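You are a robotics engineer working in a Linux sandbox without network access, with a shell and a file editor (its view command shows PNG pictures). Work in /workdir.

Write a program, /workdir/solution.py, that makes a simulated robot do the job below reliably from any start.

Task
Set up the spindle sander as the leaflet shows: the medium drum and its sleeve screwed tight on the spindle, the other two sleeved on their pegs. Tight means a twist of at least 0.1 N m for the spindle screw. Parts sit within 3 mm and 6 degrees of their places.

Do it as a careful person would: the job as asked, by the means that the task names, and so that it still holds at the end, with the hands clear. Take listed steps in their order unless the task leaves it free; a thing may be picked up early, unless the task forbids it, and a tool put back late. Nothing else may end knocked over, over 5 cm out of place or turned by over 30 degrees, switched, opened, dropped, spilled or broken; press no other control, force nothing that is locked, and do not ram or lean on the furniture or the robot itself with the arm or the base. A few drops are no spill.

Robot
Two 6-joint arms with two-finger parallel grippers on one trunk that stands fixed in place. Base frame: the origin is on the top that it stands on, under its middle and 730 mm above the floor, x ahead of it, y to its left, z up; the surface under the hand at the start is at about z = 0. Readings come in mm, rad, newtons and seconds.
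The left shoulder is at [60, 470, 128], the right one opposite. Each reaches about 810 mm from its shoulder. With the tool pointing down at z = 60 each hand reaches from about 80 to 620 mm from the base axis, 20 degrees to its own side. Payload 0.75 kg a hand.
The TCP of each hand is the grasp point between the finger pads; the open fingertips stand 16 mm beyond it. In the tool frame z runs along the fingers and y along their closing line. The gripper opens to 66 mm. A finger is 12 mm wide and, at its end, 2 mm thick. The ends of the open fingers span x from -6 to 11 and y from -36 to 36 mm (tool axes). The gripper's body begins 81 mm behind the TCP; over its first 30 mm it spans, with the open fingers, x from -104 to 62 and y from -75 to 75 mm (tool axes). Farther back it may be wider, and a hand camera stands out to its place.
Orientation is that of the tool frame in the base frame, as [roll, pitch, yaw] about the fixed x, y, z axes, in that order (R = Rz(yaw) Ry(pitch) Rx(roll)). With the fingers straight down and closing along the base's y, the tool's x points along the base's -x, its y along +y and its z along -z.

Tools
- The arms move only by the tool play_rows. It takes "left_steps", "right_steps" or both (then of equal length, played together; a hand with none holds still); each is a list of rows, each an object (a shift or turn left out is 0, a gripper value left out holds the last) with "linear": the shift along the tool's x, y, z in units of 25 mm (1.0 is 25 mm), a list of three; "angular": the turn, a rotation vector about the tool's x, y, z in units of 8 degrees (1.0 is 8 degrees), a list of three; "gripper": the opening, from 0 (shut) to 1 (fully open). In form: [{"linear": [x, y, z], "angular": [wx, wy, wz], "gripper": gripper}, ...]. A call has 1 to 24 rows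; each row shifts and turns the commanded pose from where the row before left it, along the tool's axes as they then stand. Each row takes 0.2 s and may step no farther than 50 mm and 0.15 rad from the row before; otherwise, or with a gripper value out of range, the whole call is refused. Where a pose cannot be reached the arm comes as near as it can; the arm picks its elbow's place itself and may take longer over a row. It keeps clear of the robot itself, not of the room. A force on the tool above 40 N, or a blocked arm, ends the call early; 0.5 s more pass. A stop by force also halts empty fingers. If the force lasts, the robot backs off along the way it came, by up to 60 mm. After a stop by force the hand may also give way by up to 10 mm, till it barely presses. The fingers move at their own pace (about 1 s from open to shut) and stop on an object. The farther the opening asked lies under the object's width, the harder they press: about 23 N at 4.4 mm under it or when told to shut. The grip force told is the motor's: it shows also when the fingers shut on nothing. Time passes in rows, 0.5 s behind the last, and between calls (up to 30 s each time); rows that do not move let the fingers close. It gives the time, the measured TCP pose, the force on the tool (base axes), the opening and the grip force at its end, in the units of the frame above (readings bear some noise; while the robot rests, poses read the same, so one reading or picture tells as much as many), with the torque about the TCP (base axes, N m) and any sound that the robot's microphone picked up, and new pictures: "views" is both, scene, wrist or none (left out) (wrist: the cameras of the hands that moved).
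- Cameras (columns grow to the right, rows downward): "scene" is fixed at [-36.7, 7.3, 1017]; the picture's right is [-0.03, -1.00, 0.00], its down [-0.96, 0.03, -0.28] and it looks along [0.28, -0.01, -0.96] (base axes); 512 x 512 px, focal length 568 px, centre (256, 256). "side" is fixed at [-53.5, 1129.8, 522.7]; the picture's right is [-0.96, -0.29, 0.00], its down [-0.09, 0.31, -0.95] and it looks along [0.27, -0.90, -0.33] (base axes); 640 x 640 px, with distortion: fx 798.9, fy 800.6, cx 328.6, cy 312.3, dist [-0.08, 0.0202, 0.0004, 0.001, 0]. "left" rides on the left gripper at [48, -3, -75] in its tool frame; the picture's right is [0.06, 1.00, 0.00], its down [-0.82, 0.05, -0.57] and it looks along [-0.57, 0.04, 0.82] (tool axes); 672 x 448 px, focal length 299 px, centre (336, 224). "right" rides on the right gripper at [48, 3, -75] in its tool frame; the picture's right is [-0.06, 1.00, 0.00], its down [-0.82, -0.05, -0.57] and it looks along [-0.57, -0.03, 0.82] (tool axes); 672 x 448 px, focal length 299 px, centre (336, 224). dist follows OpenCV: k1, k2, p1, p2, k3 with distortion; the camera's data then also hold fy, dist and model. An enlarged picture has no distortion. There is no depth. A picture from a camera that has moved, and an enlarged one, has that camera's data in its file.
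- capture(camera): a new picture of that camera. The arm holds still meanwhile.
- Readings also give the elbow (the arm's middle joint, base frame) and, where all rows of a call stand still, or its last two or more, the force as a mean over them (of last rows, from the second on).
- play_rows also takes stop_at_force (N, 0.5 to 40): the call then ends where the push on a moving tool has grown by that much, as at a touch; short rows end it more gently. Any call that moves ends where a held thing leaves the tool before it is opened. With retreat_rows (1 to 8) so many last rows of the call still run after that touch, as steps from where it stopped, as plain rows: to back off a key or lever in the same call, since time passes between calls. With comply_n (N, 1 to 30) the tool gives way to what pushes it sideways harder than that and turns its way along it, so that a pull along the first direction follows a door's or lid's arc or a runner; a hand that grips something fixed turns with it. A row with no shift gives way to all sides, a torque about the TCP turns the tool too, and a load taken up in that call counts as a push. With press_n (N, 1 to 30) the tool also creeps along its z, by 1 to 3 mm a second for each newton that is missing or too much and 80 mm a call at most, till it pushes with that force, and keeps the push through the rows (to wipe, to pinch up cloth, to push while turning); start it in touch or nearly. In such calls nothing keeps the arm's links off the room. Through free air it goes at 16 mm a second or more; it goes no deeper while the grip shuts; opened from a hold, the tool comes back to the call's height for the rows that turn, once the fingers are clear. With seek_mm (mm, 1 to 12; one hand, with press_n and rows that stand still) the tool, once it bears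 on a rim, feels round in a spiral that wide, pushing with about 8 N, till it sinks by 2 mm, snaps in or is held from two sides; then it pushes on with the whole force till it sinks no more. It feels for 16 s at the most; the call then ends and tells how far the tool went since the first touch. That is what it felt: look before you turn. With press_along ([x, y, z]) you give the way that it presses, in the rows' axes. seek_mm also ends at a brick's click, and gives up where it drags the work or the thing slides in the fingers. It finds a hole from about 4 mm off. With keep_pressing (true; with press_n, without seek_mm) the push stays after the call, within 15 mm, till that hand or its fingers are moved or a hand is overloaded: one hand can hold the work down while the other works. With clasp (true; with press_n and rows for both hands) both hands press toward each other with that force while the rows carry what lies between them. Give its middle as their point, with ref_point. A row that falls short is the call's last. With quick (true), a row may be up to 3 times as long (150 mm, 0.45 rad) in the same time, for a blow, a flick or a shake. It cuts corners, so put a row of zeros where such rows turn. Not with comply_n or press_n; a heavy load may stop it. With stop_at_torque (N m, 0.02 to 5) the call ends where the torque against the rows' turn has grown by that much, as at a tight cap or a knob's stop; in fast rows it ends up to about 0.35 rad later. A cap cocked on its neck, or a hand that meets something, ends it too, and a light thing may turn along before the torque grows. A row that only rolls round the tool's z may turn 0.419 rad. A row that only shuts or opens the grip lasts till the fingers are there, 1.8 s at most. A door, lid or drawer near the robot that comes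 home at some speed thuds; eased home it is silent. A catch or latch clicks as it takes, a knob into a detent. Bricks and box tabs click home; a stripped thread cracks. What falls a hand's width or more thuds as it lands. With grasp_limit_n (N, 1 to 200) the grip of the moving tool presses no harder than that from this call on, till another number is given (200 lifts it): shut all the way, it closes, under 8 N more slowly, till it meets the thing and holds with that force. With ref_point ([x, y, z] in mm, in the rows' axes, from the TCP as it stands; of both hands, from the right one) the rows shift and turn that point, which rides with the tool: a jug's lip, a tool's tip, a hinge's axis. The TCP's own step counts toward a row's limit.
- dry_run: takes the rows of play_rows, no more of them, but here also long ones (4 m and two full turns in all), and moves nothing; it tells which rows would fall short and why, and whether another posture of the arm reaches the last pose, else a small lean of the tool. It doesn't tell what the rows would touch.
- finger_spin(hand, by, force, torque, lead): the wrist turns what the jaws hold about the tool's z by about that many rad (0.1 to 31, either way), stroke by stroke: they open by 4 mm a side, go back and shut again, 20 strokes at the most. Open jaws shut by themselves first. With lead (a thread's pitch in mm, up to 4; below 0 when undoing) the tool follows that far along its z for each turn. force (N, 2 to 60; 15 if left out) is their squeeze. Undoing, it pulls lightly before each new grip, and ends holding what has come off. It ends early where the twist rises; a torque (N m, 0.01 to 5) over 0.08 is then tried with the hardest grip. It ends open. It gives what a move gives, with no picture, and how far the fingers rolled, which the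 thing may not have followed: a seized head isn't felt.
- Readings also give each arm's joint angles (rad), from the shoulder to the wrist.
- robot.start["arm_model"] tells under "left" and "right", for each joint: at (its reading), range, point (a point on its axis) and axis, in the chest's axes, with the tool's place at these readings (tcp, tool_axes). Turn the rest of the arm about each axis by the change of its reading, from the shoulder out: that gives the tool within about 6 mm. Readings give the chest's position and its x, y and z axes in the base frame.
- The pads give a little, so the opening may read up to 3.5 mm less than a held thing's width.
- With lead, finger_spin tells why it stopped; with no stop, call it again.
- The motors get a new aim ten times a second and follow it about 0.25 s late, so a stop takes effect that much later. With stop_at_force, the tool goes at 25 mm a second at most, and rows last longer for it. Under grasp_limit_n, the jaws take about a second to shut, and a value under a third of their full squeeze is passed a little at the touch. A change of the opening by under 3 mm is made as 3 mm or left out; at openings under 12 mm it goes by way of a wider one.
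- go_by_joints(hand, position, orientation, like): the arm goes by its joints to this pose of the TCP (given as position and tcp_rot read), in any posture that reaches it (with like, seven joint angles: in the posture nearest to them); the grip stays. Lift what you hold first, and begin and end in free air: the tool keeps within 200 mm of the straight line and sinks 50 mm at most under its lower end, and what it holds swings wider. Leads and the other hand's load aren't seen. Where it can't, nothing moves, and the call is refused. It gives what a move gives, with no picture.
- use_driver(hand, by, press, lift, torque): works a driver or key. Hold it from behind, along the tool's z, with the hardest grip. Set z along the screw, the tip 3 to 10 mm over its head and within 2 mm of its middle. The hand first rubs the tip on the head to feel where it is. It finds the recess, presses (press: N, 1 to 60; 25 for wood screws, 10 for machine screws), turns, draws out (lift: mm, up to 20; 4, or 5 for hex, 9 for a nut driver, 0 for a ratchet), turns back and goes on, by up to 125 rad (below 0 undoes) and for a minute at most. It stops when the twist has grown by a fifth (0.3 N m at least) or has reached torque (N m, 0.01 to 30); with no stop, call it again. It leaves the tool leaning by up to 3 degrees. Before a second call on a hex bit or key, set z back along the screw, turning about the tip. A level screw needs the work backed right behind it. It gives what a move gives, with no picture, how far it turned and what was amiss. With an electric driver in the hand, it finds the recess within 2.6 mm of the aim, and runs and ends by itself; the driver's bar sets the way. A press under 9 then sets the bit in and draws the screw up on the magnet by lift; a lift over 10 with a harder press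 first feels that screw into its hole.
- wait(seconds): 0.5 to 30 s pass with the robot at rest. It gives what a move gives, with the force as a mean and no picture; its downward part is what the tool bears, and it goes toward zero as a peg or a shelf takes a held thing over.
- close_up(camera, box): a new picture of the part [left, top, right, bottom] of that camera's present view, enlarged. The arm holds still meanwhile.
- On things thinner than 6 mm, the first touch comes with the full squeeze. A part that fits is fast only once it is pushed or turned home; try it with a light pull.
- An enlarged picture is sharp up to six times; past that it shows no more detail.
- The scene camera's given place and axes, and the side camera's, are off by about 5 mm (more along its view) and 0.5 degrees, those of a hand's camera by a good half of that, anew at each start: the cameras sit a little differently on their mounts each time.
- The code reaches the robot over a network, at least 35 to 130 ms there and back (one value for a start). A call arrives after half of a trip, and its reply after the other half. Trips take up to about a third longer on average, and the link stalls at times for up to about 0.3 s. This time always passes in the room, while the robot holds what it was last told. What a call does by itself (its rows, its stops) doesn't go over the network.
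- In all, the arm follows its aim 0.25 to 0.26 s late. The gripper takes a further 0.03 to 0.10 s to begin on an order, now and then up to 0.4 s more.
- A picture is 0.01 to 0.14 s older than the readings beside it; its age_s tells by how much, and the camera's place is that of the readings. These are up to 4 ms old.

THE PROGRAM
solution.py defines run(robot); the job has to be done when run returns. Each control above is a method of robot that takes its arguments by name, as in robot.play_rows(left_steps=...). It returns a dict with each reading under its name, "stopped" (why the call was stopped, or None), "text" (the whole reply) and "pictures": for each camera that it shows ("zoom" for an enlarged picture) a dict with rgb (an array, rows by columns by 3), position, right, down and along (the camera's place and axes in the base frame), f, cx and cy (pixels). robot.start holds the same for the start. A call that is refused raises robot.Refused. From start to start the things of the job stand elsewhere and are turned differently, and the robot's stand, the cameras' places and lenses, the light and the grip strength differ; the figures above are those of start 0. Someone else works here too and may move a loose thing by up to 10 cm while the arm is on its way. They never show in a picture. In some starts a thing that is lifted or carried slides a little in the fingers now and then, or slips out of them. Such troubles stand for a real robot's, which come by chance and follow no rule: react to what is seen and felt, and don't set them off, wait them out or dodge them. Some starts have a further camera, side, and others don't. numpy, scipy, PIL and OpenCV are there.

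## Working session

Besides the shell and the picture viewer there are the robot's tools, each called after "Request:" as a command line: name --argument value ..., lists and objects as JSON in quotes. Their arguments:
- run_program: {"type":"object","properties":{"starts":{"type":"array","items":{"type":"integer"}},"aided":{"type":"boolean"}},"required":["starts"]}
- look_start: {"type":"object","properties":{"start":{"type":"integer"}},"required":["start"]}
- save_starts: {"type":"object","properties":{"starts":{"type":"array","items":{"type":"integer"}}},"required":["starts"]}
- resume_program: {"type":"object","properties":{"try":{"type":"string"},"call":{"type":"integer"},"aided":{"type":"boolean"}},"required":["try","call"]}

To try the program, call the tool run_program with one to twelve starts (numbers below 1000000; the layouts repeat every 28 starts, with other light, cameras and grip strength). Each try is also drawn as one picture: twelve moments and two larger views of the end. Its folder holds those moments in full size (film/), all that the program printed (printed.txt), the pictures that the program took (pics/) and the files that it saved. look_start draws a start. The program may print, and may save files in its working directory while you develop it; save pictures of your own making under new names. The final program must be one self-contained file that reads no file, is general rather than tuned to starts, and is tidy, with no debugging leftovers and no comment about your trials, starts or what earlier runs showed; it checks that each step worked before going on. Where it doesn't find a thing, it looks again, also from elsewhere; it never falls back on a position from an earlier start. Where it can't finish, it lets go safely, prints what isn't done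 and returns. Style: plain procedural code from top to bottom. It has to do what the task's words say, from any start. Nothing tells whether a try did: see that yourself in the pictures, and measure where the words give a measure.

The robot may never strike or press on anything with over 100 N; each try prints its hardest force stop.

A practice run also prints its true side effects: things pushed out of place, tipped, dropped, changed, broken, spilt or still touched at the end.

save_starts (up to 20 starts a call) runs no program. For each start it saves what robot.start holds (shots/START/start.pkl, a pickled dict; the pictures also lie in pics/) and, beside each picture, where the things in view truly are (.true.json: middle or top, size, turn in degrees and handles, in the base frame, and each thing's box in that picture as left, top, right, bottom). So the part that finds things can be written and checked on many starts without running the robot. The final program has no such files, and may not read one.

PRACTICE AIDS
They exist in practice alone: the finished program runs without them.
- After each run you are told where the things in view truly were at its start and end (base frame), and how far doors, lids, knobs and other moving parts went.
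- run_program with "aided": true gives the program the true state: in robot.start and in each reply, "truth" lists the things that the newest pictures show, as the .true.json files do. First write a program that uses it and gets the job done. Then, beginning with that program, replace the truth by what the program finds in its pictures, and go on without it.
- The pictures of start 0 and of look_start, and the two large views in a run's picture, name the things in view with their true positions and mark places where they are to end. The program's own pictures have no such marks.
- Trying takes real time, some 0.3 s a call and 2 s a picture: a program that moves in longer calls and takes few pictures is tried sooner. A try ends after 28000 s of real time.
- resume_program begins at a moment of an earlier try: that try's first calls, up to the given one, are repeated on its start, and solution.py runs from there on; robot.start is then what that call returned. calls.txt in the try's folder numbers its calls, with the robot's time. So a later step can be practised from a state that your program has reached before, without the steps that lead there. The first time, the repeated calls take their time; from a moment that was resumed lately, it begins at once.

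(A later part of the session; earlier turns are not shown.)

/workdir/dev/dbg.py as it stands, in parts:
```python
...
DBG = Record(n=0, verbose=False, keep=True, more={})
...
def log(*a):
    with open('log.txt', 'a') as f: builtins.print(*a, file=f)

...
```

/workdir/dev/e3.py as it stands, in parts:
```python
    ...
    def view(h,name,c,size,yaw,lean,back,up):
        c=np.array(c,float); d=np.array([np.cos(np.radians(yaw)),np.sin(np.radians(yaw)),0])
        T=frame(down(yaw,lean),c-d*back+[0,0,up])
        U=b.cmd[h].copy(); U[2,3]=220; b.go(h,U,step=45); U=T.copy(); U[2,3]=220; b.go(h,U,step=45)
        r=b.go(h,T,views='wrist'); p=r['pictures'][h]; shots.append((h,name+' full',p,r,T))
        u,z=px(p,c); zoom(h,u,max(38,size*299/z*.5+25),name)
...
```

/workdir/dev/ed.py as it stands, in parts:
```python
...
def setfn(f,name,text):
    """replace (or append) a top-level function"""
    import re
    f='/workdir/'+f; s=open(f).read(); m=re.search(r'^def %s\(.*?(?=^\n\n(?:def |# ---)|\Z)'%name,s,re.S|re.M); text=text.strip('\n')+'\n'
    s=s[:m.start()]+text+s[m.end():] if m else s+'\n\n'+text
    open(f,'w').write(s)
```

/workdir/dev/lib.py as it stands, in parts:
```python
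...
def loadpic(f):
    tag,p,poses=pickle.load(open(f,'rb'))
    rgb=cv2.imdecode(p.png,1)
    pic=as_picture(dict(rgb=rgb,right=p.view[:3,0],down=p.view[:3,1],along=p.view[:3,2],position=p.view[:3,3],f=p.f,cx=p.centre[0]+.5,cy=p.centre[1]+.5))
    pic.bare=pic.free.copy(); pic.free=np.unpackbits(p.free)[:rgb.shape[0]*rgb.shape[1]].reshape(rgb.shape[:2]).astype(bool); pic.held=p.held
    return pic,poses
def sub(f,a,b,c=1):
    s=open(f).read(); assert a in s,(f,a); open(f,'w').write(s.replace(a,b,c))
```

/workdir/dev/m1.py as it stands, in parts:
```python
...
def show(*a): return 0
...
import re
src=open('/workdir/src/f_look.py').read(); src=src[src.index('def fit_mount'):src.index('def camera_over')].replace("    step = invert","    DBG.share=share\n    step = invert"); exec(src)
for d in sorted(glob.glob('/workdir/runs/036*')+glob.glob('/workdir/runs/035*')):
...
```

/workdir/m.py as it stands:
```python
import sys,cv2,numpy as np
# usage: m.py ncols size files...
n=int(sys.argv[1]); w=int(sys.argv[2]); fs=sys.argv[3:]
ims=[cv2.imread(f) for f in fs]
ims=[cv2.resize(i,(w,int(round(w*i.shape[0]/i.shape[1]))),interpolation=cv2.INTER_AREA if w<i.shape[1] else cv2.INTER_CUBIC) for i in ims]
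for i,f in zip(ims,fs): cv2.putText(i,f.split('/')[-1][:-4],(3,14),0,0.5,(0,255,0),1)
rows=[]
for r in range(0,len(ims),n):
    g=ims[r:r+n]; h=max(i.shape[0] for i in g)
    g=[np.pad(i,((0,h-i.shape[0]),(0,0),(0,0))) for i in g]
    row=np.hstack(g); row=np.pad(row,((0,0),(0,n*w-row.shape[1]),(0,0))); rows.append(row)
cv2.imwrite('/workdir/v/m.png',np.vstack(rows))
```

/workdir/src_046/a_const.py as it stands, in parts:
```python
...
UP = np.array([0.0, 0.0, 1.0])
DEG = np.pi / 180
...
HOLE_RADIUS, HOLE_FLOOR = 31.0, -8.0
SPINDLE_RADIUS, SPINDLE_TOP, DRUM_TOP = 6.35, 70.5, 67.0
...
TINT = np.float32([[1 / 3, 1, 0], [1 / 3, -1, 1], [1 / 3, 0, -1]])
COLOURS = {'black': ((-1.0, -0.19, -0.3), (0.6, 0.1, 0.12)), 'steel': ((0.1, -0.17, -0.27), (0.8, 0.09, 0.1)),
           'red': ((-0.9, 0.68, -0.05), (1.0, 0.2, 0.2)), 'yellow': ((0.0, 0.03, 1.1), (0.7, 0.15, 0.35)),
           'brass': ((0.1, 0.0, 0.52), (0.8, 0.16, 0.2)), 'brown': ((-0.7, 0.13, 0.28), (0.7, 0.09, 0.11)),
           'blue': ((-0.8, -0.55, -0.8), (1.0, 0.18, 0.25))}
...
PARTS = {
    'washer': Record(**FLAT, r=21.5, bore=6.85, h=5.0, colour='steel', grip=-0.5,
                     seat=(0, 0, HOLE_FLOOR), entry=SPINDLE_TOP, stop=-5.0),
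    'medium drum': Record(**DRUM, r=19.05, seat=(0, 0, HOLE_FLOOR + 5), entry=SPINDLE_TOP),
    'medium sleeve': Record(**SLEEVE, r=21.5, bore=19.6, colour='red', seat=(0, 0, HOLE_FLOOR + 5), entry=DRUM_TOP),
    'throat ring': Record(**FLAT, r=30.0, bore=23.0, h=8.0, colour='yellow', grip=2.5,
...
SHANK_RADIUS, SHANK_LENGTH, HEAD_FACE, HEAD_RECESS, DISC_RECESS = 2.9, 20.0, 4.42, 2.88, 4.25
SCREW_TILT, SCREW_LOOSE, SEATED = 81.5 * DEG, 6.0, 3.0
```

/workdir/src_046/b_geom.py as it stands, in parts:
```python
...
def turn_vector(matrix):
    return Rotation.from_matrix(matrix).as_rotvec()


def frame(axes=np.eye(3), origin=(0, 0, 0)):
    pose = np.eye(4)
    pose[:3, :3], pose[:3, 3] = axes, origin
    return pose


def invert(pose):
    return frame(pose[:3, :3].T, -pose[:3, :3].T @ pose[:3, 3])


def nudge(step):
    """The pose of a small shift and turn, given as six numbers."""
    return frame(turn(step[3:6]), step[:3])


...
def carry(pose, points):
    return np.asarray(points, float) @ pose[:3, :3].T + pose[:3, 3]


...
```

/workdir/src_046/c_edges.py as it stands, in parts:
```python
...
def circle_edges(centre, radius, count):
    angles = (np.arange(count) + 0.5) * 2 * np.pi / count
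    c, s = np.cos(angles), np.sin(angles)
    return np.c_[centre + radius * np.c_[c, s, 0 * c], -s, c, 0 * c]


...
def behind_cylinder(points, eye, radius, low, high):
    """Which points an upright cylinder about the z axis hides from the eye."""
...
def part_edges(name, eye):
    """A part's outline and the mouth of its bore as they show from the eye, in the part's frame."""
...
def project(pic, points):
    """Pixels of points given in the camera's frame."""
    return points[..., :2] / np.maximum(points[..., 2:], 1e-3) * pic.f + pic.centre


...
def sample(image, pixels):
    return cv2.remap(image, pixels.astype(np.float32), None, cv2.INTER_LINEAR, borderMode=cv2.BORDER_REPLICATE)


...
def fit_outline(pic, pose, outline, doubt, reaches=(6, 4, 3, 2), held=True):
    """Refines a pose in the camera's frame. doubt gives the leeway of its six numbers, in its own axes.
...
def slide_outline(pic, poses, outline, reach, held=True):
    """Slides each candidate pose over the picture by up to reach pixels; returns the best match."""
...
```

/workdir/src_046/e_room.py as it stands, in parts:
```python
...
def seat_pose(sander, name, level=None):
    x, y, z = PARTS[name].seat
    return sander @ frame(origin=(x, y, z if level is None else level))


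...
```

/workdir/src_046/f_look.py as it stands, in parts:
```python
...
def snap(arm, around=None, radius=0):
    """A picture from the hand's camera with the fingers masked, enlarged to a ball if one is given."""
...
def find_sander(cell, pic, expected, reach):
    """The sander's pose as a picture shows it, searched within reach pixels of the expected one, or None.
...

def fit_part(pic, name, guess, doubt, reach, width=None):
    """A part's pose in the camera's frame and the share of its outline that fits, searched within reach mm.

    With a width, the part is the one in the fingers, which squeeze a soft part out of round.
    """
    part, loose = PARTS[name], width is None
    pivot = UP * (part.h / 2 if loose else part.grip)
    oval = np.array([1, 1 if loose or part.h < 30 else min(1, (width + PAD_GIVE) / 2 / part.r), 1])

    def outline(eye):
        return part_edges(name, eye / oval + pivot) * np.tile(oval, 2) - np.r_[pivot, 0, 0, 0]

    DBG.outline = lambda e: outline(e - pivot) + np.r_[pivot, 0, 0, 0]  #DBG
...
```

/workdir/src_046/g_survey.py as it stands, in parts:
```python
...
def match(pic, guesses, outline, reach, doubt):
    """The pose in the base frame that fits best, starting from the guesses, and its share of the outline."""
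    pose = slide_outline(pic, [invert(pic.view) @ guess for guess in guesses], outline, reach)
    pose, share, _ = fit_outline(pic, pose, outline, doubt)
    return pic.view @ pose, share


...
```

View /workdir/v/m.png

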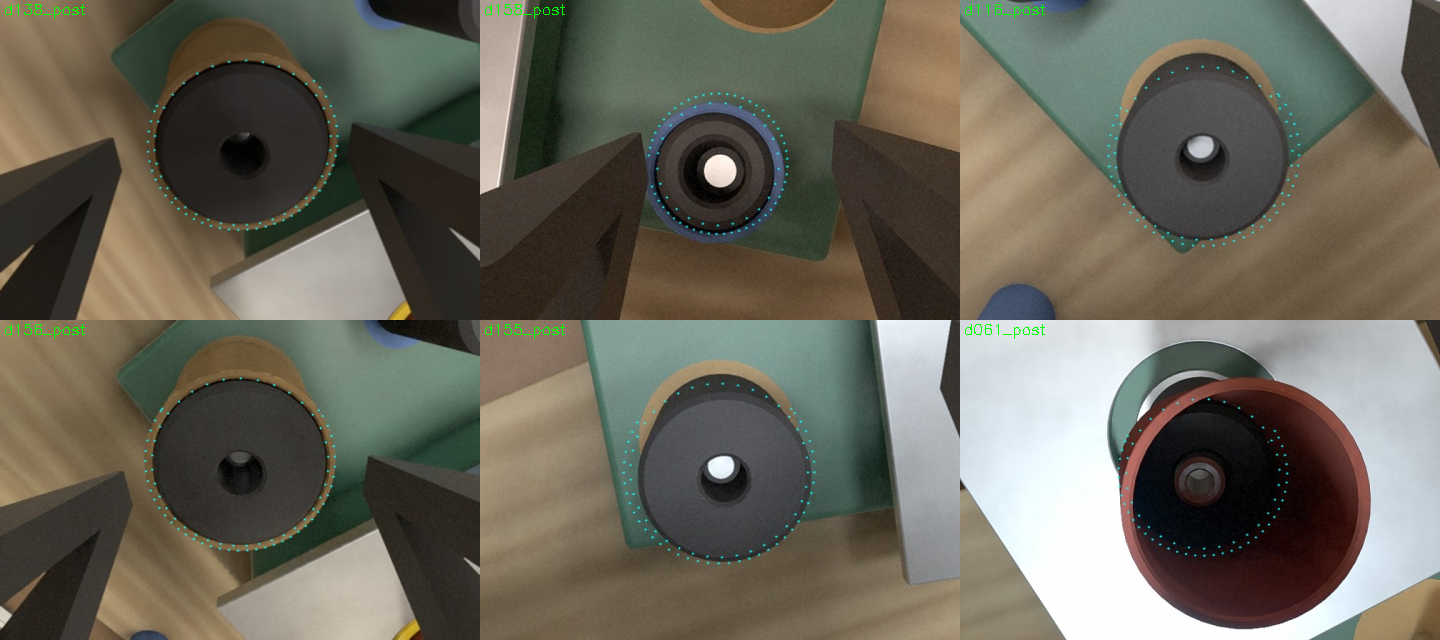

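```bash
cd /workdir && cat > dev/t20.py <<'E'
exec(open('/workdir/dev/lib.py').read())
r='runs/046_start146/'
known=loadpic(r+'d145.pkl')[1][0]
name='large sleeve'; w=2*27.85-1.7
for n,k in ((143,141),(148,145)):
    known=loadpic(r+'d%03d.pkl'%k)[1][0]
    pic,poses=loadpic(r+'d%03d.pkl'%n)
    p,s=fit_part(pic,name,known,[1.5,.4,1.5,.01,.015,.001],3,w)
    print(n,'slid',round(s,2),(invert(known)@p)[:3,3])
    p,s,_=fit_outline(pic,known,DBG.outline,[1.5,.4,1.5,.01,.015,.001],(3,2,2),False)
    print(n,'plain',round(s,2),(invert(known)@p)[:3,3])
E
python3 dev/t20.py; python3 - <<'E'
import glob,re,collections
import numpy as np
d=collections.defaultdict(list)
for f in glob.glob('runs/04[0-6]*/log.txt'):
    prev=''
    for l in open(f):
        m=re.match(r'  held (\D+) (\d+) ([\d.]+) \[([^\]]*)\] \[([^\]]*)\]',l)
        if m:
            t=np.array(m[4].split(),float); a=np.array(m[5].split(),float)
            if m[1]!='screw' and prev.startswith('  changed') and (abs(a[1])>2 or np.abs(t).max()>1.2): print(f[5:17],m[1],m[2],prev.split()[1:],m[3],t.round(1),a[1].round(1))
        prev=l
E
```

```text
143 slid 0.51 [ 2.39  0.72 -2.21]
143 plain 0.53 [-0.53  0.08  0.72]
148 slid 0.58 [-2.34  0.13 -1.27]
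148 plain 0.36 [ 0.34 -0.05 -0.63]
040_start116 small drum 161 ['0.94', '4.8'] 0.9 [-2.5 -0.1  0.4] 2.1
045_start140 medium sleeve 98 ['0.87', '3.0'] 0.87 [-1.3  1.2  0.6] 1.9
045_start140 medium sleeve 103 ['0.85', '2.8'] 0.68 [ 1.4 -1.2  0.4] -1.6
041_start139 throat ring 46 ['0.96', '3.0'] 1.0 [ 0.1 -0.  -2.5] -0.2
041_start139 clamp disc 57 ['0.84', '3.7'] 0.77 [-0.4 -0.  -1.9] 0.9
041_start139 large drum 104 ['0.59', '2.1'] 0.93 [-0.4  0.6 -5.9] 0.2
041_start139 large sleeve 129 ['0.58', '7.5'] 0.74 [-4.1  0.   1.3] 3.7
041_start132 clamp disc 72 ['0.86', '4.0'] 0.7 [-0.6  0.  -1.2] 0.9
041_start132 large sleeve 153 ['0.37', '1.0'] 0.74 [-0.   0.1 -6.6] 0.0
045_start144 washer 18 ['0.81', '3.7'] 0.79 [-0.1  0.  -2.5] -0.1
045_start144 throat ring 54 ['0.91', '7.6'] 0.94 [-0.9 -0.  -3.9] -0.1
046_start141 large drum 129 ['0.64', '3.2'] 0.97 [-2.   0.6 -4.5] 1.7
046_start141 large sleeve 160 ['0.95', '14.0'] 0.83 [-0.5  0.5 -7.1] 0.7
045_start146 medium sleeve 38 ['0.63', '6.7'] 0.66 [-2.8  0.  -0.2] 2.1
045_start146 medium sleeve 42 ['0.65', '8.6'] 0.79 [-3.9  0.4  0.7] 4.5
045_start146 medium sleeve 46 ['0.57', '6.0'] 0.77 [-2.6  0.5 -0.4] 2.7
044_start137 small sleeve 105 ['0.85', '6.1'] 0.86 [-0.4 -1.3  2.8] 0.5
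046_start146 medium sleeve 46 ['0.53', '3.5'] 0.71 [-1.7  0.2 -0.5] 2.4
046_start146 medium sleeve 49 ['0.66', '6.3'] 0.66 [-2.6 -0.   0.2] 2.2
046_start146 clamp disc 70 ['0.89', '3.0'] 0.7 [-0.2 -0.  -1.6] 0.7
046_start146 large drum 117 ['0.59', '2.5'] 0.99 [-1.4  0.2 -3.5] 1.4
046_start146 large sleeve 143 ['0.68', '4.9'] 0.55 [ 2.5  0.7 -1.5] -1.0
046_start146 large sleeve 145 ['0.95', '3.9'] 0.94 [-1.3 -0.5 -1.2] 0.0
046_start146 large sleeve 148 ['0.64', '3.6'] 0.72 [ 3.   0.1 -0.2] -5.2
046_start147 large sleeve 162 ['0.87', '3.3'] 0.72 [-1.6  0.   0.2] 1.5
046_start147 large sleeve 164 ['0.94', '4.4'] 0.84 [ 2.2  0.2 -0.1] -2.0
046_start150 medium drum 37 ['0.82', '4.2'] 0.87 [6.2 0.3 0.8] -6.2
041_start131 medium drum 41 ['0.96', '4.6'] 0.91 [-2.4 -0.   0.6] 1.3
041_start131 medium drum 43 ['0.94', '2.5'] 0.92 [ 1.3  0.  -0.3] -0.7
040_start126 medium sleeve 42 ['0.91', '4.7'] 0.8 [-2.3 -0.4  0.6] 1.7
040_start126 large drum 112 ['0.99', '9.5'] 1.0 [ 0.3  0.2 -5. ] -0.3
040_start126 small sleeve 146 ['0.67', '4.6'] 0.89 [-0.5  0.1 -4.7] 0.7
040_start125 washer 27 ['0.56', '2.9'] 0.74 [-0.6 -0.   0.2] 6.8
040_start125 washer 32 ['0.34', '0.4'] 0.45 [-2.6  0.5  2.3] 12.4
040_start125 washer 37 ['0.67', '3.1'] 0.64 [ 5.   3.2 -4.7] 12.4
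040_start125 medium sleeve 82 ['0.63', '9.5'] 0.85 [4.4 0.9 0.6] -4.8
040_start125 medium sleeve 84 ['0.87', '2.4'] 0.83 [ 1.4 -0.3  0. ] -1.5
040_start125 clamp disc 108 ['0.88', '3.7'] 0.71 [-0.4  0.  -1.8] 1.5
040_start125 large drum 234 ['0.98', '4.8'] 0.96 [-0.1  0.1 -2.4] 0.1
040_start125 large sleeve 265 ['0.8', '2.8'] 0.81 [-1.3 -0.6  0.4] 1.1
040_start125 large sleeve 267 ['0.71', '8.1'] 0.77 [-4.   0.6  0.1] 4.6
040_start125 large sleeve 271 ['0.8', '3.1'] 0.68 [-1.4  0.   0.3] 1.2
041_start134 large sleeve 128 ['0.77', '3.1'] 0.73 [-1.4 -0.1 -0. ] 1.5
041_start130 medium drum 38 ['0.94', '2.2'] 0.99 [ 1.2  0.3 -0.1] -1.5
046_start148 clamp disc 57 ['0.81', '1.8'] 0.91 [-0.2  0.  -1.7] 1.8
046_start148 small drum 107 ['0.91', '5.7'] 0.88 [ 0.4  0.2 -2.3] -0.6
046_start148 large sleeve 123 ['0.69', '2.6'] 0.7 [-1.2  0.3  0.1] 0.4
045_start141 medium sleeve 53 ['0.8', '9.9'] 0.75 [-1.   0.2 -5.3] 0.8
040_start122 small drum 116 ['0.94', '3.9'] 0.88 [-2.2  0.5  1. ] 0.4
041_start137 medium sleeve 38 ['0.56', '4.4'] 0.79 [ 1.1  0.2 -5.5] -1.4
046_start140 medium sleeve 52 ['0.9', '12.2'] 0.83 [ 0.   0.1 -5.7] -0.0
046_start140 throat ring 65 ['0.89', '3.9'] 0.87 [-0.   0.  -3.1] 0.4
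041_start136 medium sleeve 45 ['0.85', '3.7'] 0.76 [-1.8 -0.4  0.4] 0.9
041_start136 small drum 136 ['0.89', '5.5'] 0.87 [ 0.6 -0.2 -2.5] -0.5
041_start136 large sleeve 153 ['0.75', '4.7'] 0.68 [-2.2  0.3  0.4] 2.6
041_start136 small sleeve 166 ['0.99', '7.2'] 0.87 [-0.1 -0.  -2.5] 0.0
041_start136 small sleeve 168 ['0.98', '2.9'] 0.88 [1.2 0.4 0. ] -1.2
040_start127 medium drum 29 ['0.94', '8.9'] 0.91 [-0.7  0.1 -4.7] 0.7
040_start127 throat ring 49 ['0.95', '4.3'] 0.96 [-0.  -0.  -2.9] -0.0
040_start118 medium drum 27 ['0.92', '6.5'] 0.89 [-0.9  0.8 -2.9] 0.5
040_start118 medium sleeve 39 ['0.92', '8.1'] 0.86 [-1.1 -0.1 -3.8] 1.0
040_start118 small drum 122 ['0.58', '2.1'] 0.99 [-0.5 -0.8 -5.3] 0.6
040_start120 medium sleeve 39 ['0.98', '6.9'] 0.76 [-2.9 -0.5  0.6] 1.9
041_start138 medium drum 40 ['0.97', '9.0'] 0.97 [-0.4 -0.1 -5.1] 0.7
041_start138 medium sleeve 54 ['0.93', '3.9'] 0.82 [ 1.4 -2.1  0.7] -1.2
041_start138 medium sleeve 58 ['0.94', '6.0'] 0.78 [-0.1 -1.1  1.5] 0.3
041_start138 medium sleeve 64 ['0.92', '3.3'] 0.71 [0.3 1.1 1.6] -0.6
041_start138 medium sleeve 66 ['0.7', '2.6'] 0.61 [-1.  -0.9  1.5] 0.8
041_start138 medium sleeve 72 ['0.68', '2.1'] 0.61 [ 0.2 -0.5  1.6] 0.3
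041_start138 medium sleeve 74 ['0.77', '3.2'] 0.64 [ 0.6 -1.4  1.2] -0.5
041_start138 medium sleeve 79 ['0.82', '3.0'] 0.68 [ 0.3 -1.5  0. ] -0.3
041_start138 medium sleeve 82 ['0.7', '5.8'] 0.78 [2.5 3.2 2.4] -1.5
041_start138 medium sleeve 85 ['0.79', '9.3'] 0.52 [-0.2 -0.3 -2.8] -0.4
041_start138 medium sleeve 87 ['0.85', '5.2'] 0.76 [0.3 0.3 2.2] 0.7
040_start123 washer 21 ['0.38', '8.0'] 0.74 [-1.5  0.   1. ] 12.8
040_start123 large sleeve 128 ['0.96', '4.2'] 0.84 [ 0.4  0.  -2. ] -0.5
046_start144 washer 18 ['0.87', '2.4'] 0.8 [ 0.2  0.  -1.5] -1.3
046_start144 medium drum 34 ['1.0', '9.2'] 0.96 [ 0.2 -0.4 -4.6] -0.2
046_start144 medium sleeve 48 ['0.85', '6.2'] 0.83 [ 0.7 -0.2 -2.9] -0.6
046_start144 medium sleeve 72 ['0.62', '2.9'] 0.81 [-5.5  1.1  2.2] 5.4
046_start144 medium sleeve 74 ['0.63', '6.3'] 0.85 [-5.2  0.4  0.5] 5.2
046_start144 medium sleeve 76 ['0.81', '3.4'] 0.73 [-1.8  0.1  0.4] 0.6
046_start144 medium sleeve 78 ['0.88', '10.6'] 0.85 [-3.8 -0.1 -1.8] 1.5
046_start144 medium sleeve 81 ['0.79', '2.4'] 0.82 [-1.4 -0.6  0.2] 1.4
041_start128 large sleeve 134 ['0.73', '4.9'] 0.58 [-2.3  0.3  0.8] 0.9
041_start135 medium drum 26 ['0.69', '3.3'] 0.99 [ 4.8 -0.4  0.4] -5.0
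041_start135 medium sleeve 41 ['0.75', '2.6'] 0.86 [5.1 0.4 0.7] -5.2
041_start135 clamp disc 71 ['0.88', '3.6'] 0.69 [ 0.   0.  -1.6] -0.4
041_start135 large sleeve 130 ['0.91', '6.7'] 0.84 [-0.6  0.2 -3.7] 0.5
```

```bash
cd /workdir && cat > dev/heldset.py <<'E'
import glob,re,os
import numpy as np
def heldset(pat='runs/04[0-9]*/log.txt'):
    out=[]
    for f in sorted(glob.glob(pat)):
        L=open(f).read().splitlines(); w=0
        for i,l in enumerate(L):
            if l.startswith('  width'): w=float(l.split()[1])
            m=re.match(r'  held (\D+) (\d+) ([\d.]+) \[([^\]]*)\] \[([^\]]*)\]',l)
            if m:
                nxt=[x for x in L[i+1:i+5] if not x.startswith(('  sander','  wide'))]
                out.append((os.path.dirname(f),m[1],int(m[2]),float(m[3]),np.r_[np.array(m[4].split(),float),np.radians(np.array(m[5].split(),float))],w,bool(nxt) and nxt[0].startswith(' entered')))
    return out
E
cat > dev/t21.py <<'E'
exec(open('/workdir/dev/lib.py').read()); exec(open('/workdir/dev/heldset.py').read())
import time
S=[h for h in heldset() if ('sleeve' in h[1] or 'drum' in h[1]) and not h[6]]
print(len(S),np.percentile([h[3] for h in S],[0,2,5,10,25,50]))
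for r,name,n,share,rel,w,ent in S:
    if share>=0.8: continue
    pic,poses=loadpic(r+'/d%03d.pkl'%n); guess=poses[0]@invert(nudge(rel)); width=2*PARTS[name].r+w
    t=time.time()
    starts=[guess@frame(origin=dz*UP) for dz in np.arange(-8,5,2.)]
    p,s=max((fit_part(pic,name,st,[3,.4,1,.02,.1,.001],6,width) for st in starts),key=lambda f:f[1])
    d=invert(guess)@p
    print(r[5:],name,n,share,rel[:3].round(1),(rel[4]/DEG).round(1),'->',round(s,2),d[:3,3].round(1),(turn_vector(d[:3,:3])[1]/DEG).round(1),round(time.time()-t,1))
E
python3 dev/t21.py
```

```text
253 [0.52 0.61 0.75 0.82 0.85 0.89]
040_start125 large sleeve 267 0.77 [-4.   0.6  0.1] 4.6 -> 0.8 [-4.   0.6  0. ] 4.6 0.8
041_start132 large sleeve 153 0.74 [-0.   0.1 -6.6] 0.0 -> 0.74 [-0.   0.1 -6.6] 0.0 0.7
041_start137 medium sleeve 38 0.79 [ 1.1  0.2 -5.5] -1.4 -> 0.68 [ 2.9  0.4 -5.3] -3.1 0.7
041_start138 medium sleeve 48 0.78 [-1.3 -0.2  1.1] 0.8 -> 0.78 [-1.3 -0.2  1.1] 0.8 0.7
041_start138 medium sleeve 56 0.61 [ 0.  -0.4 -0.9] 0.2 -> 0.6 [-3.1 -0.  -0.8] 3.1 0.6
041_start138 medium sleeve 60 0.68 [ 0.4 -0.9 -0. ] -0.2 -> 0.69 [ 0.4 -0.8  0.1] -0.2 0.7
041_start138 medium sleeve 62 0.67 [ 0.7 -0.9  0. ] -0.6 -> 0.67 [ 0.8 -0.9  0.1] -0.8 0.7
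041_start138 medium sleeve 66 0.61 [-1.  -0.9  1.5] 0.8 -> 0.64 [-1.  -0.8  1.6] 0.8 0.8
041_start138 medium sleeve 74 0.64 [ 0.6 -1.4  1.2] -0.5 -> 0.66 [ 0.6 -1.4  1.2] -0.5 0.6
041_start138 medium sleeve 77 0.55 [-0.9  0.2 -0. ] 0.9 -> 0.58 [-1.1 -0.8  0.1] 1.0 0.7
041_start138 medium sleeve 79 0.68 [ 0.3 -1.5  0. ] -0.3 -> 0.68 [ 0.3 -1.4  0.1] -0.3 0.5
041_start138 medium sleeve 84 0.53 [0.  1.2 2. ] -0.1 -> 0.53 [-2.9 -1.4  1.4] 2.8 0.7
041_start138 medium sleeve 85 0.52 [-0.2 -0.3 -2.8] -0.4 -> 0.74 [ 0.1 -0.2 -0.6] 0.2 0.7
041_start138 medium sleeve 87 0.76 [0.3 0.3 2.2] 0.7 -> 0.61 [ 1.3 -3.8  2.3] -0.3 0.6
045_start140 medium sleeve 97 0.67 [-2.2 -0.6 -0.8] 1.5 -> 0.8 [-0.2  2.  -0.2] -0.1 0.7
045_start141 medium sleeve 53 0.75 [-1.   0.2 -5.3] 0.8 -> 0.76 [-0.8  0.2 -5.6] 0.8 0.5
045_start146 medium sleeve 40 0.79 [-0.  -0.5  0.7] 0.7 -> 0.76 [ 0.  -0.5  0.5] 1.0 0.7
046_start143 large sleeve 178 0.78 [ 0.8 -0.3  0.1] -0.8 -> 0.79 [ 0.8 -0.3  0.1] -0.8 0.7
046_start144 medium sleeve 76 0.73 [-1.8  0.1  0.4] 0.6 -> 0.83 [-2.   0.1  0.2] 1.9 0.6
046_start146 large sleeve 143 0.55 [ 2.5  0.7 -1.5] -1.0 -> 0.85 [2.  0.3 0.9] -1.9 0.8
```

```bash
cd /workdir && cat > /tmp/e.py <<'E'
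exec(open('/workdir/dev/ed.py').read())
sub('src/f_look.py','''def fit_part(pic, name, guess, doubt, reach, width=None):
    """A part's pose in the camera's frame and the share of its outline that fits, searched within reach mm.

    With a width, the part is the one in the fingers, which squeeze a soft part out of round.
    """''','''def fit_part(pic, name, guess, doubt, reach, width=None, lowest=-1):
    """A part's pose in the camera's frame and the share of its outline that fits, searched within reach mm.

    With a width, the part is the one in the fingers, which squeeze a soft part out of round. Only the outline
    above the level lowest counts.
    """''')
sub('src/f_look.py','''        return part_edges(name, eye / oval + pivot) * np.tile(oval, 2) - np.r_[pivot, 0, 0, 0]
''','''        edges = part_edges(name, eye / oval + pivot)
        return edges[edges[:, 2] > lowest] * np.tile(oval, 2) - np.r_[pivot, 0, 0, 0]
''')
E
cat dev/ed.py; python3 /tmp/e.py; cat > dev/t22.py <<'E'
exec(open('/workdir/dev/lib.py').read()); exec(open('/workdir/dev/heldset.py').read())
S=[h for h in heldset() if ('sleeve' in h[1]) and h[6]]
for r,name,n,share,rel,w,ent in S:
    pic,poses=loadpic(r+'/d%03d.pkl'%n); guess=poses[0]@invert(nudge(rel)); width=2*PARTS[name].r+w
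    starts=[guess@frame(origin=dz*UP) for dz in np.arange(-2,7,2.)]
    p,s=max((fit_part(pic,name,st,[1.5,.4,1,.005,.005,.001],3,width,20) for st in starts),key=lambda f:f[1])
    p1,s1=fit_part(pic,name,guess,[1.5,.4,1.5,.005,.005,.001],3,width,20)
    d=invert(guess)@p
    print(r[5:],name,n,share,rel[:3].round(1),(rel[4]/DEG).round(1),'->',round(s,2),d[:3,3].round(1),round(s1,2),(invert(guess)@p1)[:3,3].round(1))
E
python3 dev/t22.py
```

```text
def sub(f,a,b,c=1):
    f='/workdir/'+f; s=open(f).read(); assert a in s,(f,a); open(f,'w').write(s.replace(a,b,c))
def setfn(f,name,text):
    """replace (or append) a top-level function"""
    import re
    f='/workdir/'+f; s=open(f).read(); m=re.search(r'^def %s\(.*?(?=^\n\n(?:def |# ---)|\Z)'%name,s,re.S|re.M); text=text.strip('\n')+'\n'
    s=s[:m.start()]+text+s[m.end():] if m else s+'\n\n'+text
    open(f,'w').write(s)
040_start118 small sleeve 149 0.83 [-0.7  0.1 -0.5] 0.6 -> 0.85 [ 0.  -0.  -0.4] 0.85 [ 0.  -0.  -0.4]
040_start120 medium sleeve 39 0.76 [-2.9 -0.5  0.6] 1.9 -> 0.6 [-0.7 -0.1 -0. ] 0.59 [-0.7 -0.1 -0. ]
040_start122 small sleeve 139 0.8 [-0.1  0.  -0.2] -0.0 -> 0.85 [-0.1 -0.  -0.4] 0.83 [-0.1 -0.  -0.4]
040_start124 large sleeve 128 0.69 [-1.1 -0.1  0.1] 1.3 -> 0.73 [-0.5  0.   0.2] 0.71 [-0.4  0.   0.2]
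040_start124 small sleeve 141 0.85 [-0.9  0.   0.1] 1.0 -> 0.72 [-0.5  0.1  0.8] 0.7 [-0.6  0.   0.9]
040_start125 medium sleeve 82 0.85 [4.4 0.9 0.6] -4.8 -> 0.58 [ 0.4 -0.2  1.2] 0.5 [-1.5 -0.  -1.7]
040_start125 large sleeve 265 0.81 [-1.3 -0.6  0.4] 1.1 -> 0.66 [-0.5  0.2  0.4] 0.67 [-0.6  0.1  0.4]
040_start125 large sleeve 271 0.68 [-1.4  0.   0.3] 1.2 -> 0.68 [-0.4 -0.2 -0. ] 0.7 [-0.9 -0.   0.4]
040_start125 small sleeve 282 0.86 [-0.4 -1.2  0.7] 0.3 -> 0.6 [ 0.5 -0.1  0.1] 0.58 [-0.5  0.1  1.1]
040_start126 medium sleeve 42 0.8 [-2.3 -0.4  0.6] 1.7 -> 0.65 [-0.8 -0.1  0.1] 0.63 [-0.8 -0.1  0.2]
040_start126 small sleeve 151 0.82 [-0.8 -1.   0.8] 0.3 -> 0.72 [ 0.7 -0.1 -0.6] 0.65 [ 0.2 -0.3  0. ]
041_start128 large sleeve 134 0.58 [-2.3  0.3  0.8] 0.9 -> 0.64 [-1.   0.1  0.3] 0.59 [-0.5 -0.  -0.1]
041_start129 medium sleeve 39 0.77 [-1.1 -0.2  0.3] 0.3 -> 0.73 [-0.2 -0.1  0.1] 0.73 [-0.3 -0.1  0.1]
041_start133 large sleeve 129 0.68 [-1.2  0.   0.1] 1.3 -> 0.72 [-0.5  0.1  0.1] 0.71 [-0.5  0.   0.1]
041_start134 large sleeve 128 0.73 [-1.4 -0.1 -0. ] 1.5 -> 0.74 [-0.2  0.1 -0.2] 0.7 [-0.3  0.2 -0.3]
041_start135 small sleeve 146 0.69 [-0.1 -0.   0.2] 0.1 -> 0.71 [0.  0.  0.1] 0.84 [0. 0. 0.]
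041_start136 medium sleeve 45 0.76 [-1.8 -0.4  0.4] 0.9 -> 0.73 [-0.5 -0.1  0.1] 0.71 [-0.4 -0.1  0.1]
041_start136 large sleeve 153 0.68 [-2.2  0.3  0.4] 2.6 -> 0.56 [-0.8  0.1  0.9] 0.56 [-1.4  0.2  1.3]
041_start137 medium sleeve 48 0.61 [1.  0.2 0.7] -1.5 -> 0.7 [-0.7 -0.2  0.4] 0.73 [-0.7 -0.1  0.3]
041_start138 medium sleeve 54 0.82 [ 1.4 -2.1  0.7] -1.2 -> 0.73 [0.1 0.7 0.7] 0.71 [0.1 0.7 0.7]
041_start138 medium sleeve 58 0.78 [-0.1 -1.1  1.5] 0.3 -> 0.78 [0.2 1.1 1.6] 0.76 [0.2 1.1 1.7]
041_start138 medium sleeve 64 0.71 [0.3 1.1 1.6] -0.6 -> 0.66 [-0.4  0.5  2.1] 0.66 [-0.4  0.5  2.1]
041_start138 medium sleeve 69 0.62 [-0.   0.6  0.8] 0.2 -> 0.68 [0.1 0.5 1.2] 0.69 [0.2 0.5 1.1]
041_start138 medium sleeve 72 0.61 [ 0.2 -0.5  1.6] 0.3 -> 0.68 [ 0.6 -0.   1.9] 0.67 [ 0.6 -0.1  1.9]
041_start138 medium sleeve 82 0.78 [2.5 3.2 2.4] -1.5 -> 0.72 [0.9 0.8 3. ] 0.74 [0.9 0.8 3. ]
041_start139 large sleeve 129 0.74 [-4.1  0.   1.3] 3.7 -> 0.53 [-1.2 -0.3  0.3] 0.53 [-1.4 -0.4  0.4]
044_start137 small sleeve 105 0.86 [-0.4 -1.3  2.8] 0.5 -> 0.57 [0.9 0.4 1.9] 0.56 [1.  0.4 1.7]
045_start140 medium sleeve 103 0.68 [ 1.4 -1.2  0.4] -1.6 -> 0.67 [-0.5  0.3 -0.2] 0.67 [-0.5  0.2 -0.2]
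045_start146 medium sleeve 38 0.66 [-2.8  0.  -0.2] 2.1 -> 0.63 [-0.8 -0.   0.7] 0.63 [-0.8 -0.   0.7]
045_start146 medium sleeve 42 0.79 [-3.9  0.4  0.7] 4.5 -> 0.58 [-0.7  0.1  0.6] 0.53 [-1.   0.1  0.8]
045_start146 medium sleeve 46 0.77 [-2.6  0.5 -0.4] 2.7 -> 0.59 [-0.6  0.2  0.4] 0.57 [-0.6  0.2  0.4]
046_start144 medium sleeve 81 0.82 [-1.4 -0.6  0.2] 1.4 -> 0.7 [-1.  -0.4  0.6] 0.67 [-1.  -0.3  0.5]
046_start146 medium sleeve 46 0.71 [-1.7  0.2 -0.5] 2.4 -> 0.7 [-0.2  0.1  0.3] 0.67 [-0.1  0.   0.2]
046_start146 medium sleeve 49 0.66 [-2.6 -0.   0.2] 2.2 -> 0.69 [-0.7 -0.   0.9] 0.67 [-0.8 -0.   0.9]
046_start146 large sleeve 148 0.72 [ 3.   0.1 -0.2] -5.2 -> 0.74 [-2.5  0.1 -1.3] 0.74 [-2.5  0.1 -1.3]
046_start147 large sleeve 162 0.72 [-1.6  0.   0.2] 1.5 -> 0.62 [-1.   0.1  0.8] 0.61 [-0.2  0.2 -0.2]
046_start147 small sleeve 178 0.82 [1.1 0.3 0.1] -1.3 -> 0.85 [-0.4 -0.2 -0.2] 0.85 [-0.4 -0.2 -0.1]
046_start148 large sleeve 123 0.7 [-1.2  0.3  0.1] 0.4 -> 0.72 [-0.3  0.1 -0.1] 0.66 [-0.4  0.1  0. ]
```

```bash
cd /workdir && cat > dev/t23.py <<'E'
exec(open('/workdir/dev/lib.py').read())
import re,os
rows=[];lags=[]
for f in sorted(glob.glob('runs/04[0-6]*/log.txt')):
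    L=open(f).read().splitlines(); r=os.path.dirname(f); ids=[]
    for i,l in enumerate(L):
        if l.startswith('====='): name=' '.join(l.split()[1:-2])
        if l.startswith('  width'): w=float(l.split()[1])
        if l.startswith('  sander '): ids.append(int(l.split()[1]))
        if l.startswith(' entered') and name in PARTS:
            if L[i+1].startswith('   sink'): lags.append((float(L[i+1].split()[2]),name,r[5:],L[i+1].split('[')[1]))
            if 'sleeve' in name:
                pic=loadpic(r+'/d%03d.pkl'%ids[-1])[0]; prev=loadpic(r+'/d%03d.pkl'%ids[-2])[0]
                if prev.held is None or prev.held[0]!=name: continue
                known=prev.held[1]; pic.held=None
                p,s=fit_part(pic,name,known,[1.5,.4,1.5,.005,.005,.001],3,2*PARTS[name].r+w,20)
                d=(invert(known)@p)[:3,3]; rows.append((round(np.linalg.norm(d),1),round(s,2),d.round(1),name,r[5:]))
rows.sort(key=lambda x:x[0]); print(len(rows),np.percentile([x[0] for x in rows],[50,75,85]),np.percentile([x[1] for x in rows],[0,5,50]))
for x in rows[-16:]: print(*x)
lags.sort(); print(np.percentile([x[0] for x in lags],[50,90,97])); 
for x in lags[-14:]: print(*x)
E
python3 dev/t23.py
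```

```text
104 [0.4 0.6 0.8] [0.57 0.69 0.88]
0.8 0.69 [0.2 0.  0.8] small sleeve 046_start148
0.9 0.81 [-0.7 -0.3  0.4] medium sleeve 046_start144
0.9 0.79 [-0.3 -0.1  0.8] medium sleeve 046_start146
1.0 0.61 [-0.9 -0.4  0.1] large sleeve 041_start139
1.1 0.95 [0.1 0.5 0.9] medium sleeve 041_start138
1.2 0.77 [-0.7  0.1  1. ] small sleeve 040_start124
1.4 0.76 [-0.7 -0.3  1.1] small sleeve 040_start126
1.5 0.81 [ 0.8  0.1 -1.2] small sleeve 041_start139
1.7 0.67 [-1.2  0.1  1.2] large sleeve 041_start136
1.7 0.9 [ 0.5 -0.   1.6] medium sleeve 041_start138
1.9 0.92 [0.2 1.1 1.5] medium sleeve 041_start138
1.9 0.95 [-0.3  0.4  1.9] medium sleeve 041_start138
2.1 0.73 [0.9 0.3 1.9] small sleeve 044_start137
2.6 0.57 [-1.6 -0.1 -2. ] medium sleeve 040_start125
2.7 0.99 [-2.4 -0.1 -1.3] large sleeve 046_start146
3.0 0.9 [0.7 0.8 2.8] medium sleeve 041_start138
[ 3.4  12.5  16.14]
14.5 washer 040_start124 -1.  -1.2  1.3]
15.3 washer 040_start116 -0.3 -1.1  2.5]
15.6 medium drum 041_start130 -0.9 -1.6  2.5]
15.6 small drum 040_start118 -0.6 -0.5  3.4]
16.1 throat ring 041_start136 -0.5 -0.8  1.2]
16.7 throat ring 040_start116  0.6 -0.8  0.6]
17.0 throat ring 041_start135  0.1 -2.1  0.6]
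17.9 small sleeve 046_start146 -0.3  0.   2.7]
18.5 medium drum 041_start137 -1.7 -0.5  4.6]
19.7 washer 041_start130 -2.   1.2  2. ]
20.1 medium drum 041_start130 -2.1  4.9  7.2]
21.2 small sleeve 040_start118 -0.7  0.1  3. ]
21.5 washer 041_start135  0.2 -3.2  2. ]
34.5 large sleeve 046_start146 -0.1  2.2 10.9]
```

```bash
cd /workdir && grep -m1 -A12 " entered" runs/041_start135/log.txt | cut -c1-110; grep -A12 " entered" runs/040_start118/log.txt | tail -13 | cut -c1-110; grep -n "stop_at_force" runs/041_start135/calls.txt | head -3 | cut -c1-300; sed -n 60,66p runs/041_start135/calls.txt | cut -c1-200
```

```text
 entered [-0.11  0.39 -5.12] [-0.14 -0.  ] [ 2.3 -8.8  2.3]
   sink -2.5 21.5 [ 0.2 -3.2  2. ]
   sink 0.5 15.5 [-1.  -1.6  1.8]
   sink 3.5 10.3 [-1.1 -1.2  2.2]
   sink 6.5 3.7 [-0.8  0.7  1.3]
   sink 8.0 0.2 [-1.5  0.4  0.7]
 down 0.2 [-1.17  0.22  2.85] [0.7  0.32] [-1.5  0.4  0.7]
  sander 20 0.92 163 [ 0.77 -1.24  1.75] [ 0.08  0.01 -0.28]
  post washer 21 1.0 [ 0.13  0.42 -1.29] [1.   1.   0.48 0.38 0.35] [-1.3 -1.2  2.8  8.9 12.4]
dump washer call 77
===== medium drum 0 138.0
plan medium drum 6.0 left -30 138.0 
travel left 0.0 0.0 4.5 [30. 66.] 0.0
--
 entered [-0.47  0.06 -7.36] [-0.7  -0.43] [2.  7.2 1.5]
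   sink -2.5 21.2 [-0.7  0.1  3. ]
   sink 0.5 14.1 [0.2 1.3 2.3]
   sink 3.5 6.6 [-0.5  0.7  1. ]
   sink 6.1 2.5 [-1.6  0.7  2.4]
   sink 7.1 0.9 [-1.9 -6.2  2.9]
   sink 8.1 -0.1 [-1.4 -3.5  4.8]
 down -0.1 [ 0.78  0.72 -0.13] [-0.74 -0.31] [-1.4 -3.5  4.8]
  sander 151 0.97 69 [-0.57 -0.84  0.57] [ 0.01 -0.13 -0.15]
  post small sleeve 152 0.9 [ 0.16 -0.67  0.41] [0.9  0.9  0.42 0.31 0.48] [ 0.4  0.4  6.9  9.3 13.2]
dump small sleeve call 534
travel right 0.11 0.0 9.4 [24. 60.] 0.0
60 118.2 s close_up
61 120.6 s play_rows
62 120.6 s close_up
63 122.9 s play_rows
64 123.0 s close_up
65 124.1 s play_rows
66 124.9 s play_rows
```

```bash
cd /workdir && cat > /tmp/e.py <<'E'
exec(open('/workdir/dev/ed.py').read())
setfn('src/f_look.py','shows_colour','''
def shows_colour(pic, name, top):
    """Whether a fair share of a part's top face, given by its pose in the camera's frame, has the part's colour."""
    part = PARTS[name]
    usual, spread = np.float32(COLOURS[part.colour])
    pixels = project(pic, carry(top, circle_edges([0, 0, 0], (part.r + part.bore) / 2, 40)[:, :3]))
    tint = np.log(sample(pic.image, pixels[None])[0] + 3) @ TINT + COLOURS['steel'][0]
    off_colour = np.linalg.norm(((tint - usual) / (spread + 0.1))[:, 1:], axis=1)
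    return part.colour in ('steel', 'black') or np.mean(off_colour < 2) > 0.2


def top_outline(name):
    """A part's upper outline about the middle of its top, less what its post hides."""
    part = PARTS[name]
    post = {'washer': SPINDLE_RADIUS, 'throat ring': PARTS['medium sleeve'].r}.get(name)

    def outline(eye):
        edges = part_edges(name, eye + part.h * UP)
        edges = edges[edges[:, 2] > (SHANK_LENGTH if name == 'screw' else part.h) - 4]
        if post:
            edges = edges[~behind_cylinder(edges[:, :3], eye + part.h * UP, post + 1, 0, SPINDLE_TOP - HOLE_FLOOR)]
        return edges - np.r_[part.h * UP, 0, 0, 0]

    return outline


def match_on_post(pic, name, seat):
    """The pose on its post at which a part best fits a picture, or None. Its seat is favoured."""
    part, outline, back = PARTS[name], top_outline(name), invert(pic.view)
    tries, height = [], 0
    while height < part.entry - part.seat[2] + 8:
        top = back @ seat @ frame(origin=(part.h + height) * UP)
        depth = max(top[2, 3], 60)
        top = slide_outline(pic, [top], outline, int((2 + 0.05 * height) * pic.f / depth) + 2)
        top, share, _ = fit_outline(pic, top, outline, [1, 1, 2, 0.02, 0.02, 0.001], (4, 3, 2))
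        raised = abs((invert(back @ seat) @ top)[2, 3] - part.h) > SEATED
        tries.append((share - 0.1 * raised, share, top))
        height += depth / 40
    _, share, top = max(tries, key=lambda fit: fit[0])
    log('  post', name, show('post', pic, [(top, outline, True)]), round(share, 2), (invert(back @ seat) @ top)[:3, 3] - part.h * UP, np.round([t[1] for t in tries][:5], 2), shows_colour(pic, name, top))  #DBG
    return pic.view @ top @ frame(origin=-part.h * UP) if share > 0.45 and shows_colour(pic, name, top) else None
''')
setfn('src/f_look.py','find_on_post','''
def find_on_post(cell, arm, name):
    """A part's pose on its spindle or peg as the hand's camera shows it from above, and its height over its seat."""
    sander = find_sander(cell, snap(arm), cell.sander, 24)
    if sander is None:
        return None, np.inf
    seat = seat_pose(sander, name)
    pose = match_on_post(snap(arm, carry(seat, (PARTS[name].h + 5) * UP), PARTS[name].r + 18), name, seat)
    return pose, np.inf if pose is None else (invert(seat) @ pose)[2, 3]
''')
E
python3 /tmp/e.py; cat > dev/t24.py <<'E'
exec(open('/workdir/dev/lib.py').read())
import re,os,time,collections
log=lambda *a: DBG.more.update(l=a); show=lambda *a: 0
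res=collections.defaultdict(list); t0=time.time(); n=0
for f in sorted(glob.glob('runs/04[0-6]*/log.txt')):
    L=open(f).read().splitlines(); r=os.path.dirname(f)
    for i,l in enumerate(L):
        if l.startswith('  sander '): sid=int(l.split()[1])
        m=re.match(r'  post (\D+) (\d+) ([\d.]+) \[([^\]]*)\]',l)
        if m and not (m[1]=='screw' and float(m[3])<0.3 and i%4):
            name=m[1]; sp,poses=loadpic(r+'/d%03d.pkl'%sid); seat=seat_pose(sp.view@poses[0],name)
            pic=loadpic(r+'/d%03d.pkl'%int(m[2]))[0]; p=match_on_post(pic,name,seat); n+=1
            lim=SEATED+(SCREW_LOOSE if name=='screw' else 2*(PARTS[name].h>30)); h0=float(m[4].split()[2])
            old=float(m[3])>=.45 and -SEATED<h0<lim and not L[i+1].startswith('  not on'); a=DBG.more['l']
            new=p is not None and -SEATED<a[4][2]<lim
            if new: res[name].append(a[3])
            if old!=new or (p is not None and not new): print(r[5:],name,m[2],'old',m[3],h0,old,'new',a[3],a[4].round(1),new)
print((time.time()-t0)/n,n)
for k,v in res.items(): print(k,len(v),sorted(v)[:5])
E
python3 dev/t24.py
```

```text
040_start120 throat ring 52 old 0.76 2.88 True new 0.81 [-0.9 -1.2  7. ] False
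040_start123 throat ring 56 old 0.6 1.86 True new 0.7 [-0.2 -0.2  3.9] False
040_start126 throat ring 55 old 0.79 3.92 False new 0.76 [-1.  -0.3  3.5] False
041_start132 throat ring 56 old 0.75 3.21 False new 0.78 [ 0.9 -0.4  3.2] False
045_start144 throat ring 57 old 0.55 58.5 False new 0.59 [-1.3  0.2 57.6] False
045_start144 throat ring 69 old 0.62 58.19 False new 0.61 [-1.8 -0.4 59.3] False
045_start144 throat ring 73 old 0.62 58.19 False new 0.61 [-1.4  0.2 59.2] False
045_start144 throat ring 77 old 0.58 58.07 False new 0.58 [-1.5 -0.3 55.7] False
045_start144 throat ring 81 old 0.62 59.37 False new 0.62 [-1.  -0.3 59.5] False
045_start144 throat ring 85 old 0.59 59.1 False new 0.61 [-1.5  0.3 59.2] False
045_start144 throat ring 89 old 0.59 58.98 False new 0.59 [-1.5  0.2 59.2] False
045_start144 throat ring 93 old 0.59 59.39 False new 0.66 [-1.3  0.3 59.6] False
045_start144 throat ring 97 old 0.59 59.06 False new 0.62 [-1.7  0.3 62. ] False
045_start144 throat ring 101 old 0.64 59.23 False new 0.62 [-1.9  0.2 62.2] False
045_start144 throat ring 105 old 0.62 59.37 False new 0.62 [-1.3 -0.1 59.4] False
045_start144 throat ring 109 old 0.59 59.31 False new 0.61 [-1.1 -0.2 62.3] False
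045_start144 throat ring 113 old 0.59 59.22 False new 0.62 [-1.3 -0.3 59.3] False
046_start141 throat ring 56 old 0.67 38.63 False new 0.63 [ 1.5  0.9 35.6] False
046_start146 large sleeve 151 old 0.48 2.54 True new 0.42 [-1.1  0.4 -0.6] False
0.19369824493632598 374
washer 36 [0.53, 0.57, 0.57, 0.57, 0.58]
medium drum 36 [0.72, 0.75, 0.77, 0.77, 0.78]
medium sleeve 36 [0.69, 0.7, 0.71, 0.71, 0.71]
throat ring 32 [0.76, 0.94, 0.94, 0.94, 0.94]
clamp disc 34 [0.79, 0.86, 0.87, 0.88, 0.88]
screw 28 [0.85, 0.86, 0.88, 0.91, 0.92]
large drum 27 [0.88, 0.9, 0.9, 0.92, 0.92]
small drum 27 [0.83, 0.83, 0.83, 0.83, 0.84]
large sleeve 26 [0.61, 0.67, 0.69, 0.7, 0.7]
small sleeve 27 [0.69, 0.7, 0.71, 0.72, 0.74]
```

```bash
cd /workdir/runs && python3 /workdir/m.py 4 420 040_start120/d052_post.jpg 040_start123/d056_post.jpg 040_start126/d055_post.jpg 041_start132/d056_post.jpg; cd ..; for x in "040_start120 52" "040_start123 56" "040_start126 55" "041_start132 56"; do set -- $x; grep -B4 -A4 "post throat ring $2" runs/$1/log.txt | grep -v "travel\|sander" | cut -c1-130; echo; done
```

```text
   sink 4.9 1.9 [ 0.4 -0.9  2.6]
   sink 5.9 1.9 [ 0.6 -0.5  7.9]
 down 1.9 [0.52 1.38 7.98] [-0.86 -0.26] [ 0.6 -0.5  7.9]
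  post throat ring 52 0.76 [-0.53  0.04  2.88] [0.62 0.76 0.7  0.5  0.41] [-0.2  2.9  4.1  7.3 11. ]
dump throat ring call 189
===== clamp disc 0 305.3
plan clamp disc 8.9 right -8 305.3 

   sink 4.1 2.6 [-0.8  3.8  3.5]
   sink 5.2 2.6 [-1.8  4.9  5.9]
 down 2.6 [ 2.06 -0.57 11.62] [0.26 0.77] [-1.8  4.9  5.9]
  post throat ring 56 0.6 [ 0.26 -0.46  1.86] [0.59 0.6  0.6  0.41 0.31] [-0.1  1.9  4.6  6.3 11.9]
dump throat ring call 208
===== clamp disc 0 355.2
plan clamp disc 5.8 right 0 355.2 

   sink 4.9 1.0 [-1.5  0.9  3. ]
   sink 5.9 1.5 [ 0.6 -1.8  5.4]
 down 1.5 [-0.03  1.77  8.52] [-0.8  -0.45] [ 0.6 -1.8  5.4]
  post throat ring 55 0.79 [-1.24 -0.34  3.92] [0.61 0.74 0.79 0.62 0.32] [-0.1  3.4  3.9  6.9 11.6]
===== throat ring 1 337.5
plan throat ring 4.8 right 0 337.5 

   sink 5.7 1.5 [-2.9  1.9  4.3]
   sink 6.7 1.4 [ 0.4 -1.1 10.8]
 down 1.4 [-1.38  0.8   8.57] [ 0.54 -0.89] [ 0.4 -1.1 10.8]
  post throat ring 56 0.75 [ 0.92 -0.39  3.21] [0.61 0.75 0.58 0.58 0.21] [-0.3  3.2  5.6  6.2 10.4]
===== throat ring 2 349.2
plan throat ring 7.6 left 15 349.2 
  part throat ring 57 0.31 [436.45  21.18  76.49] [ 2.47 -2.35 -4.29] [-0.   -0.01  1.  ]
```

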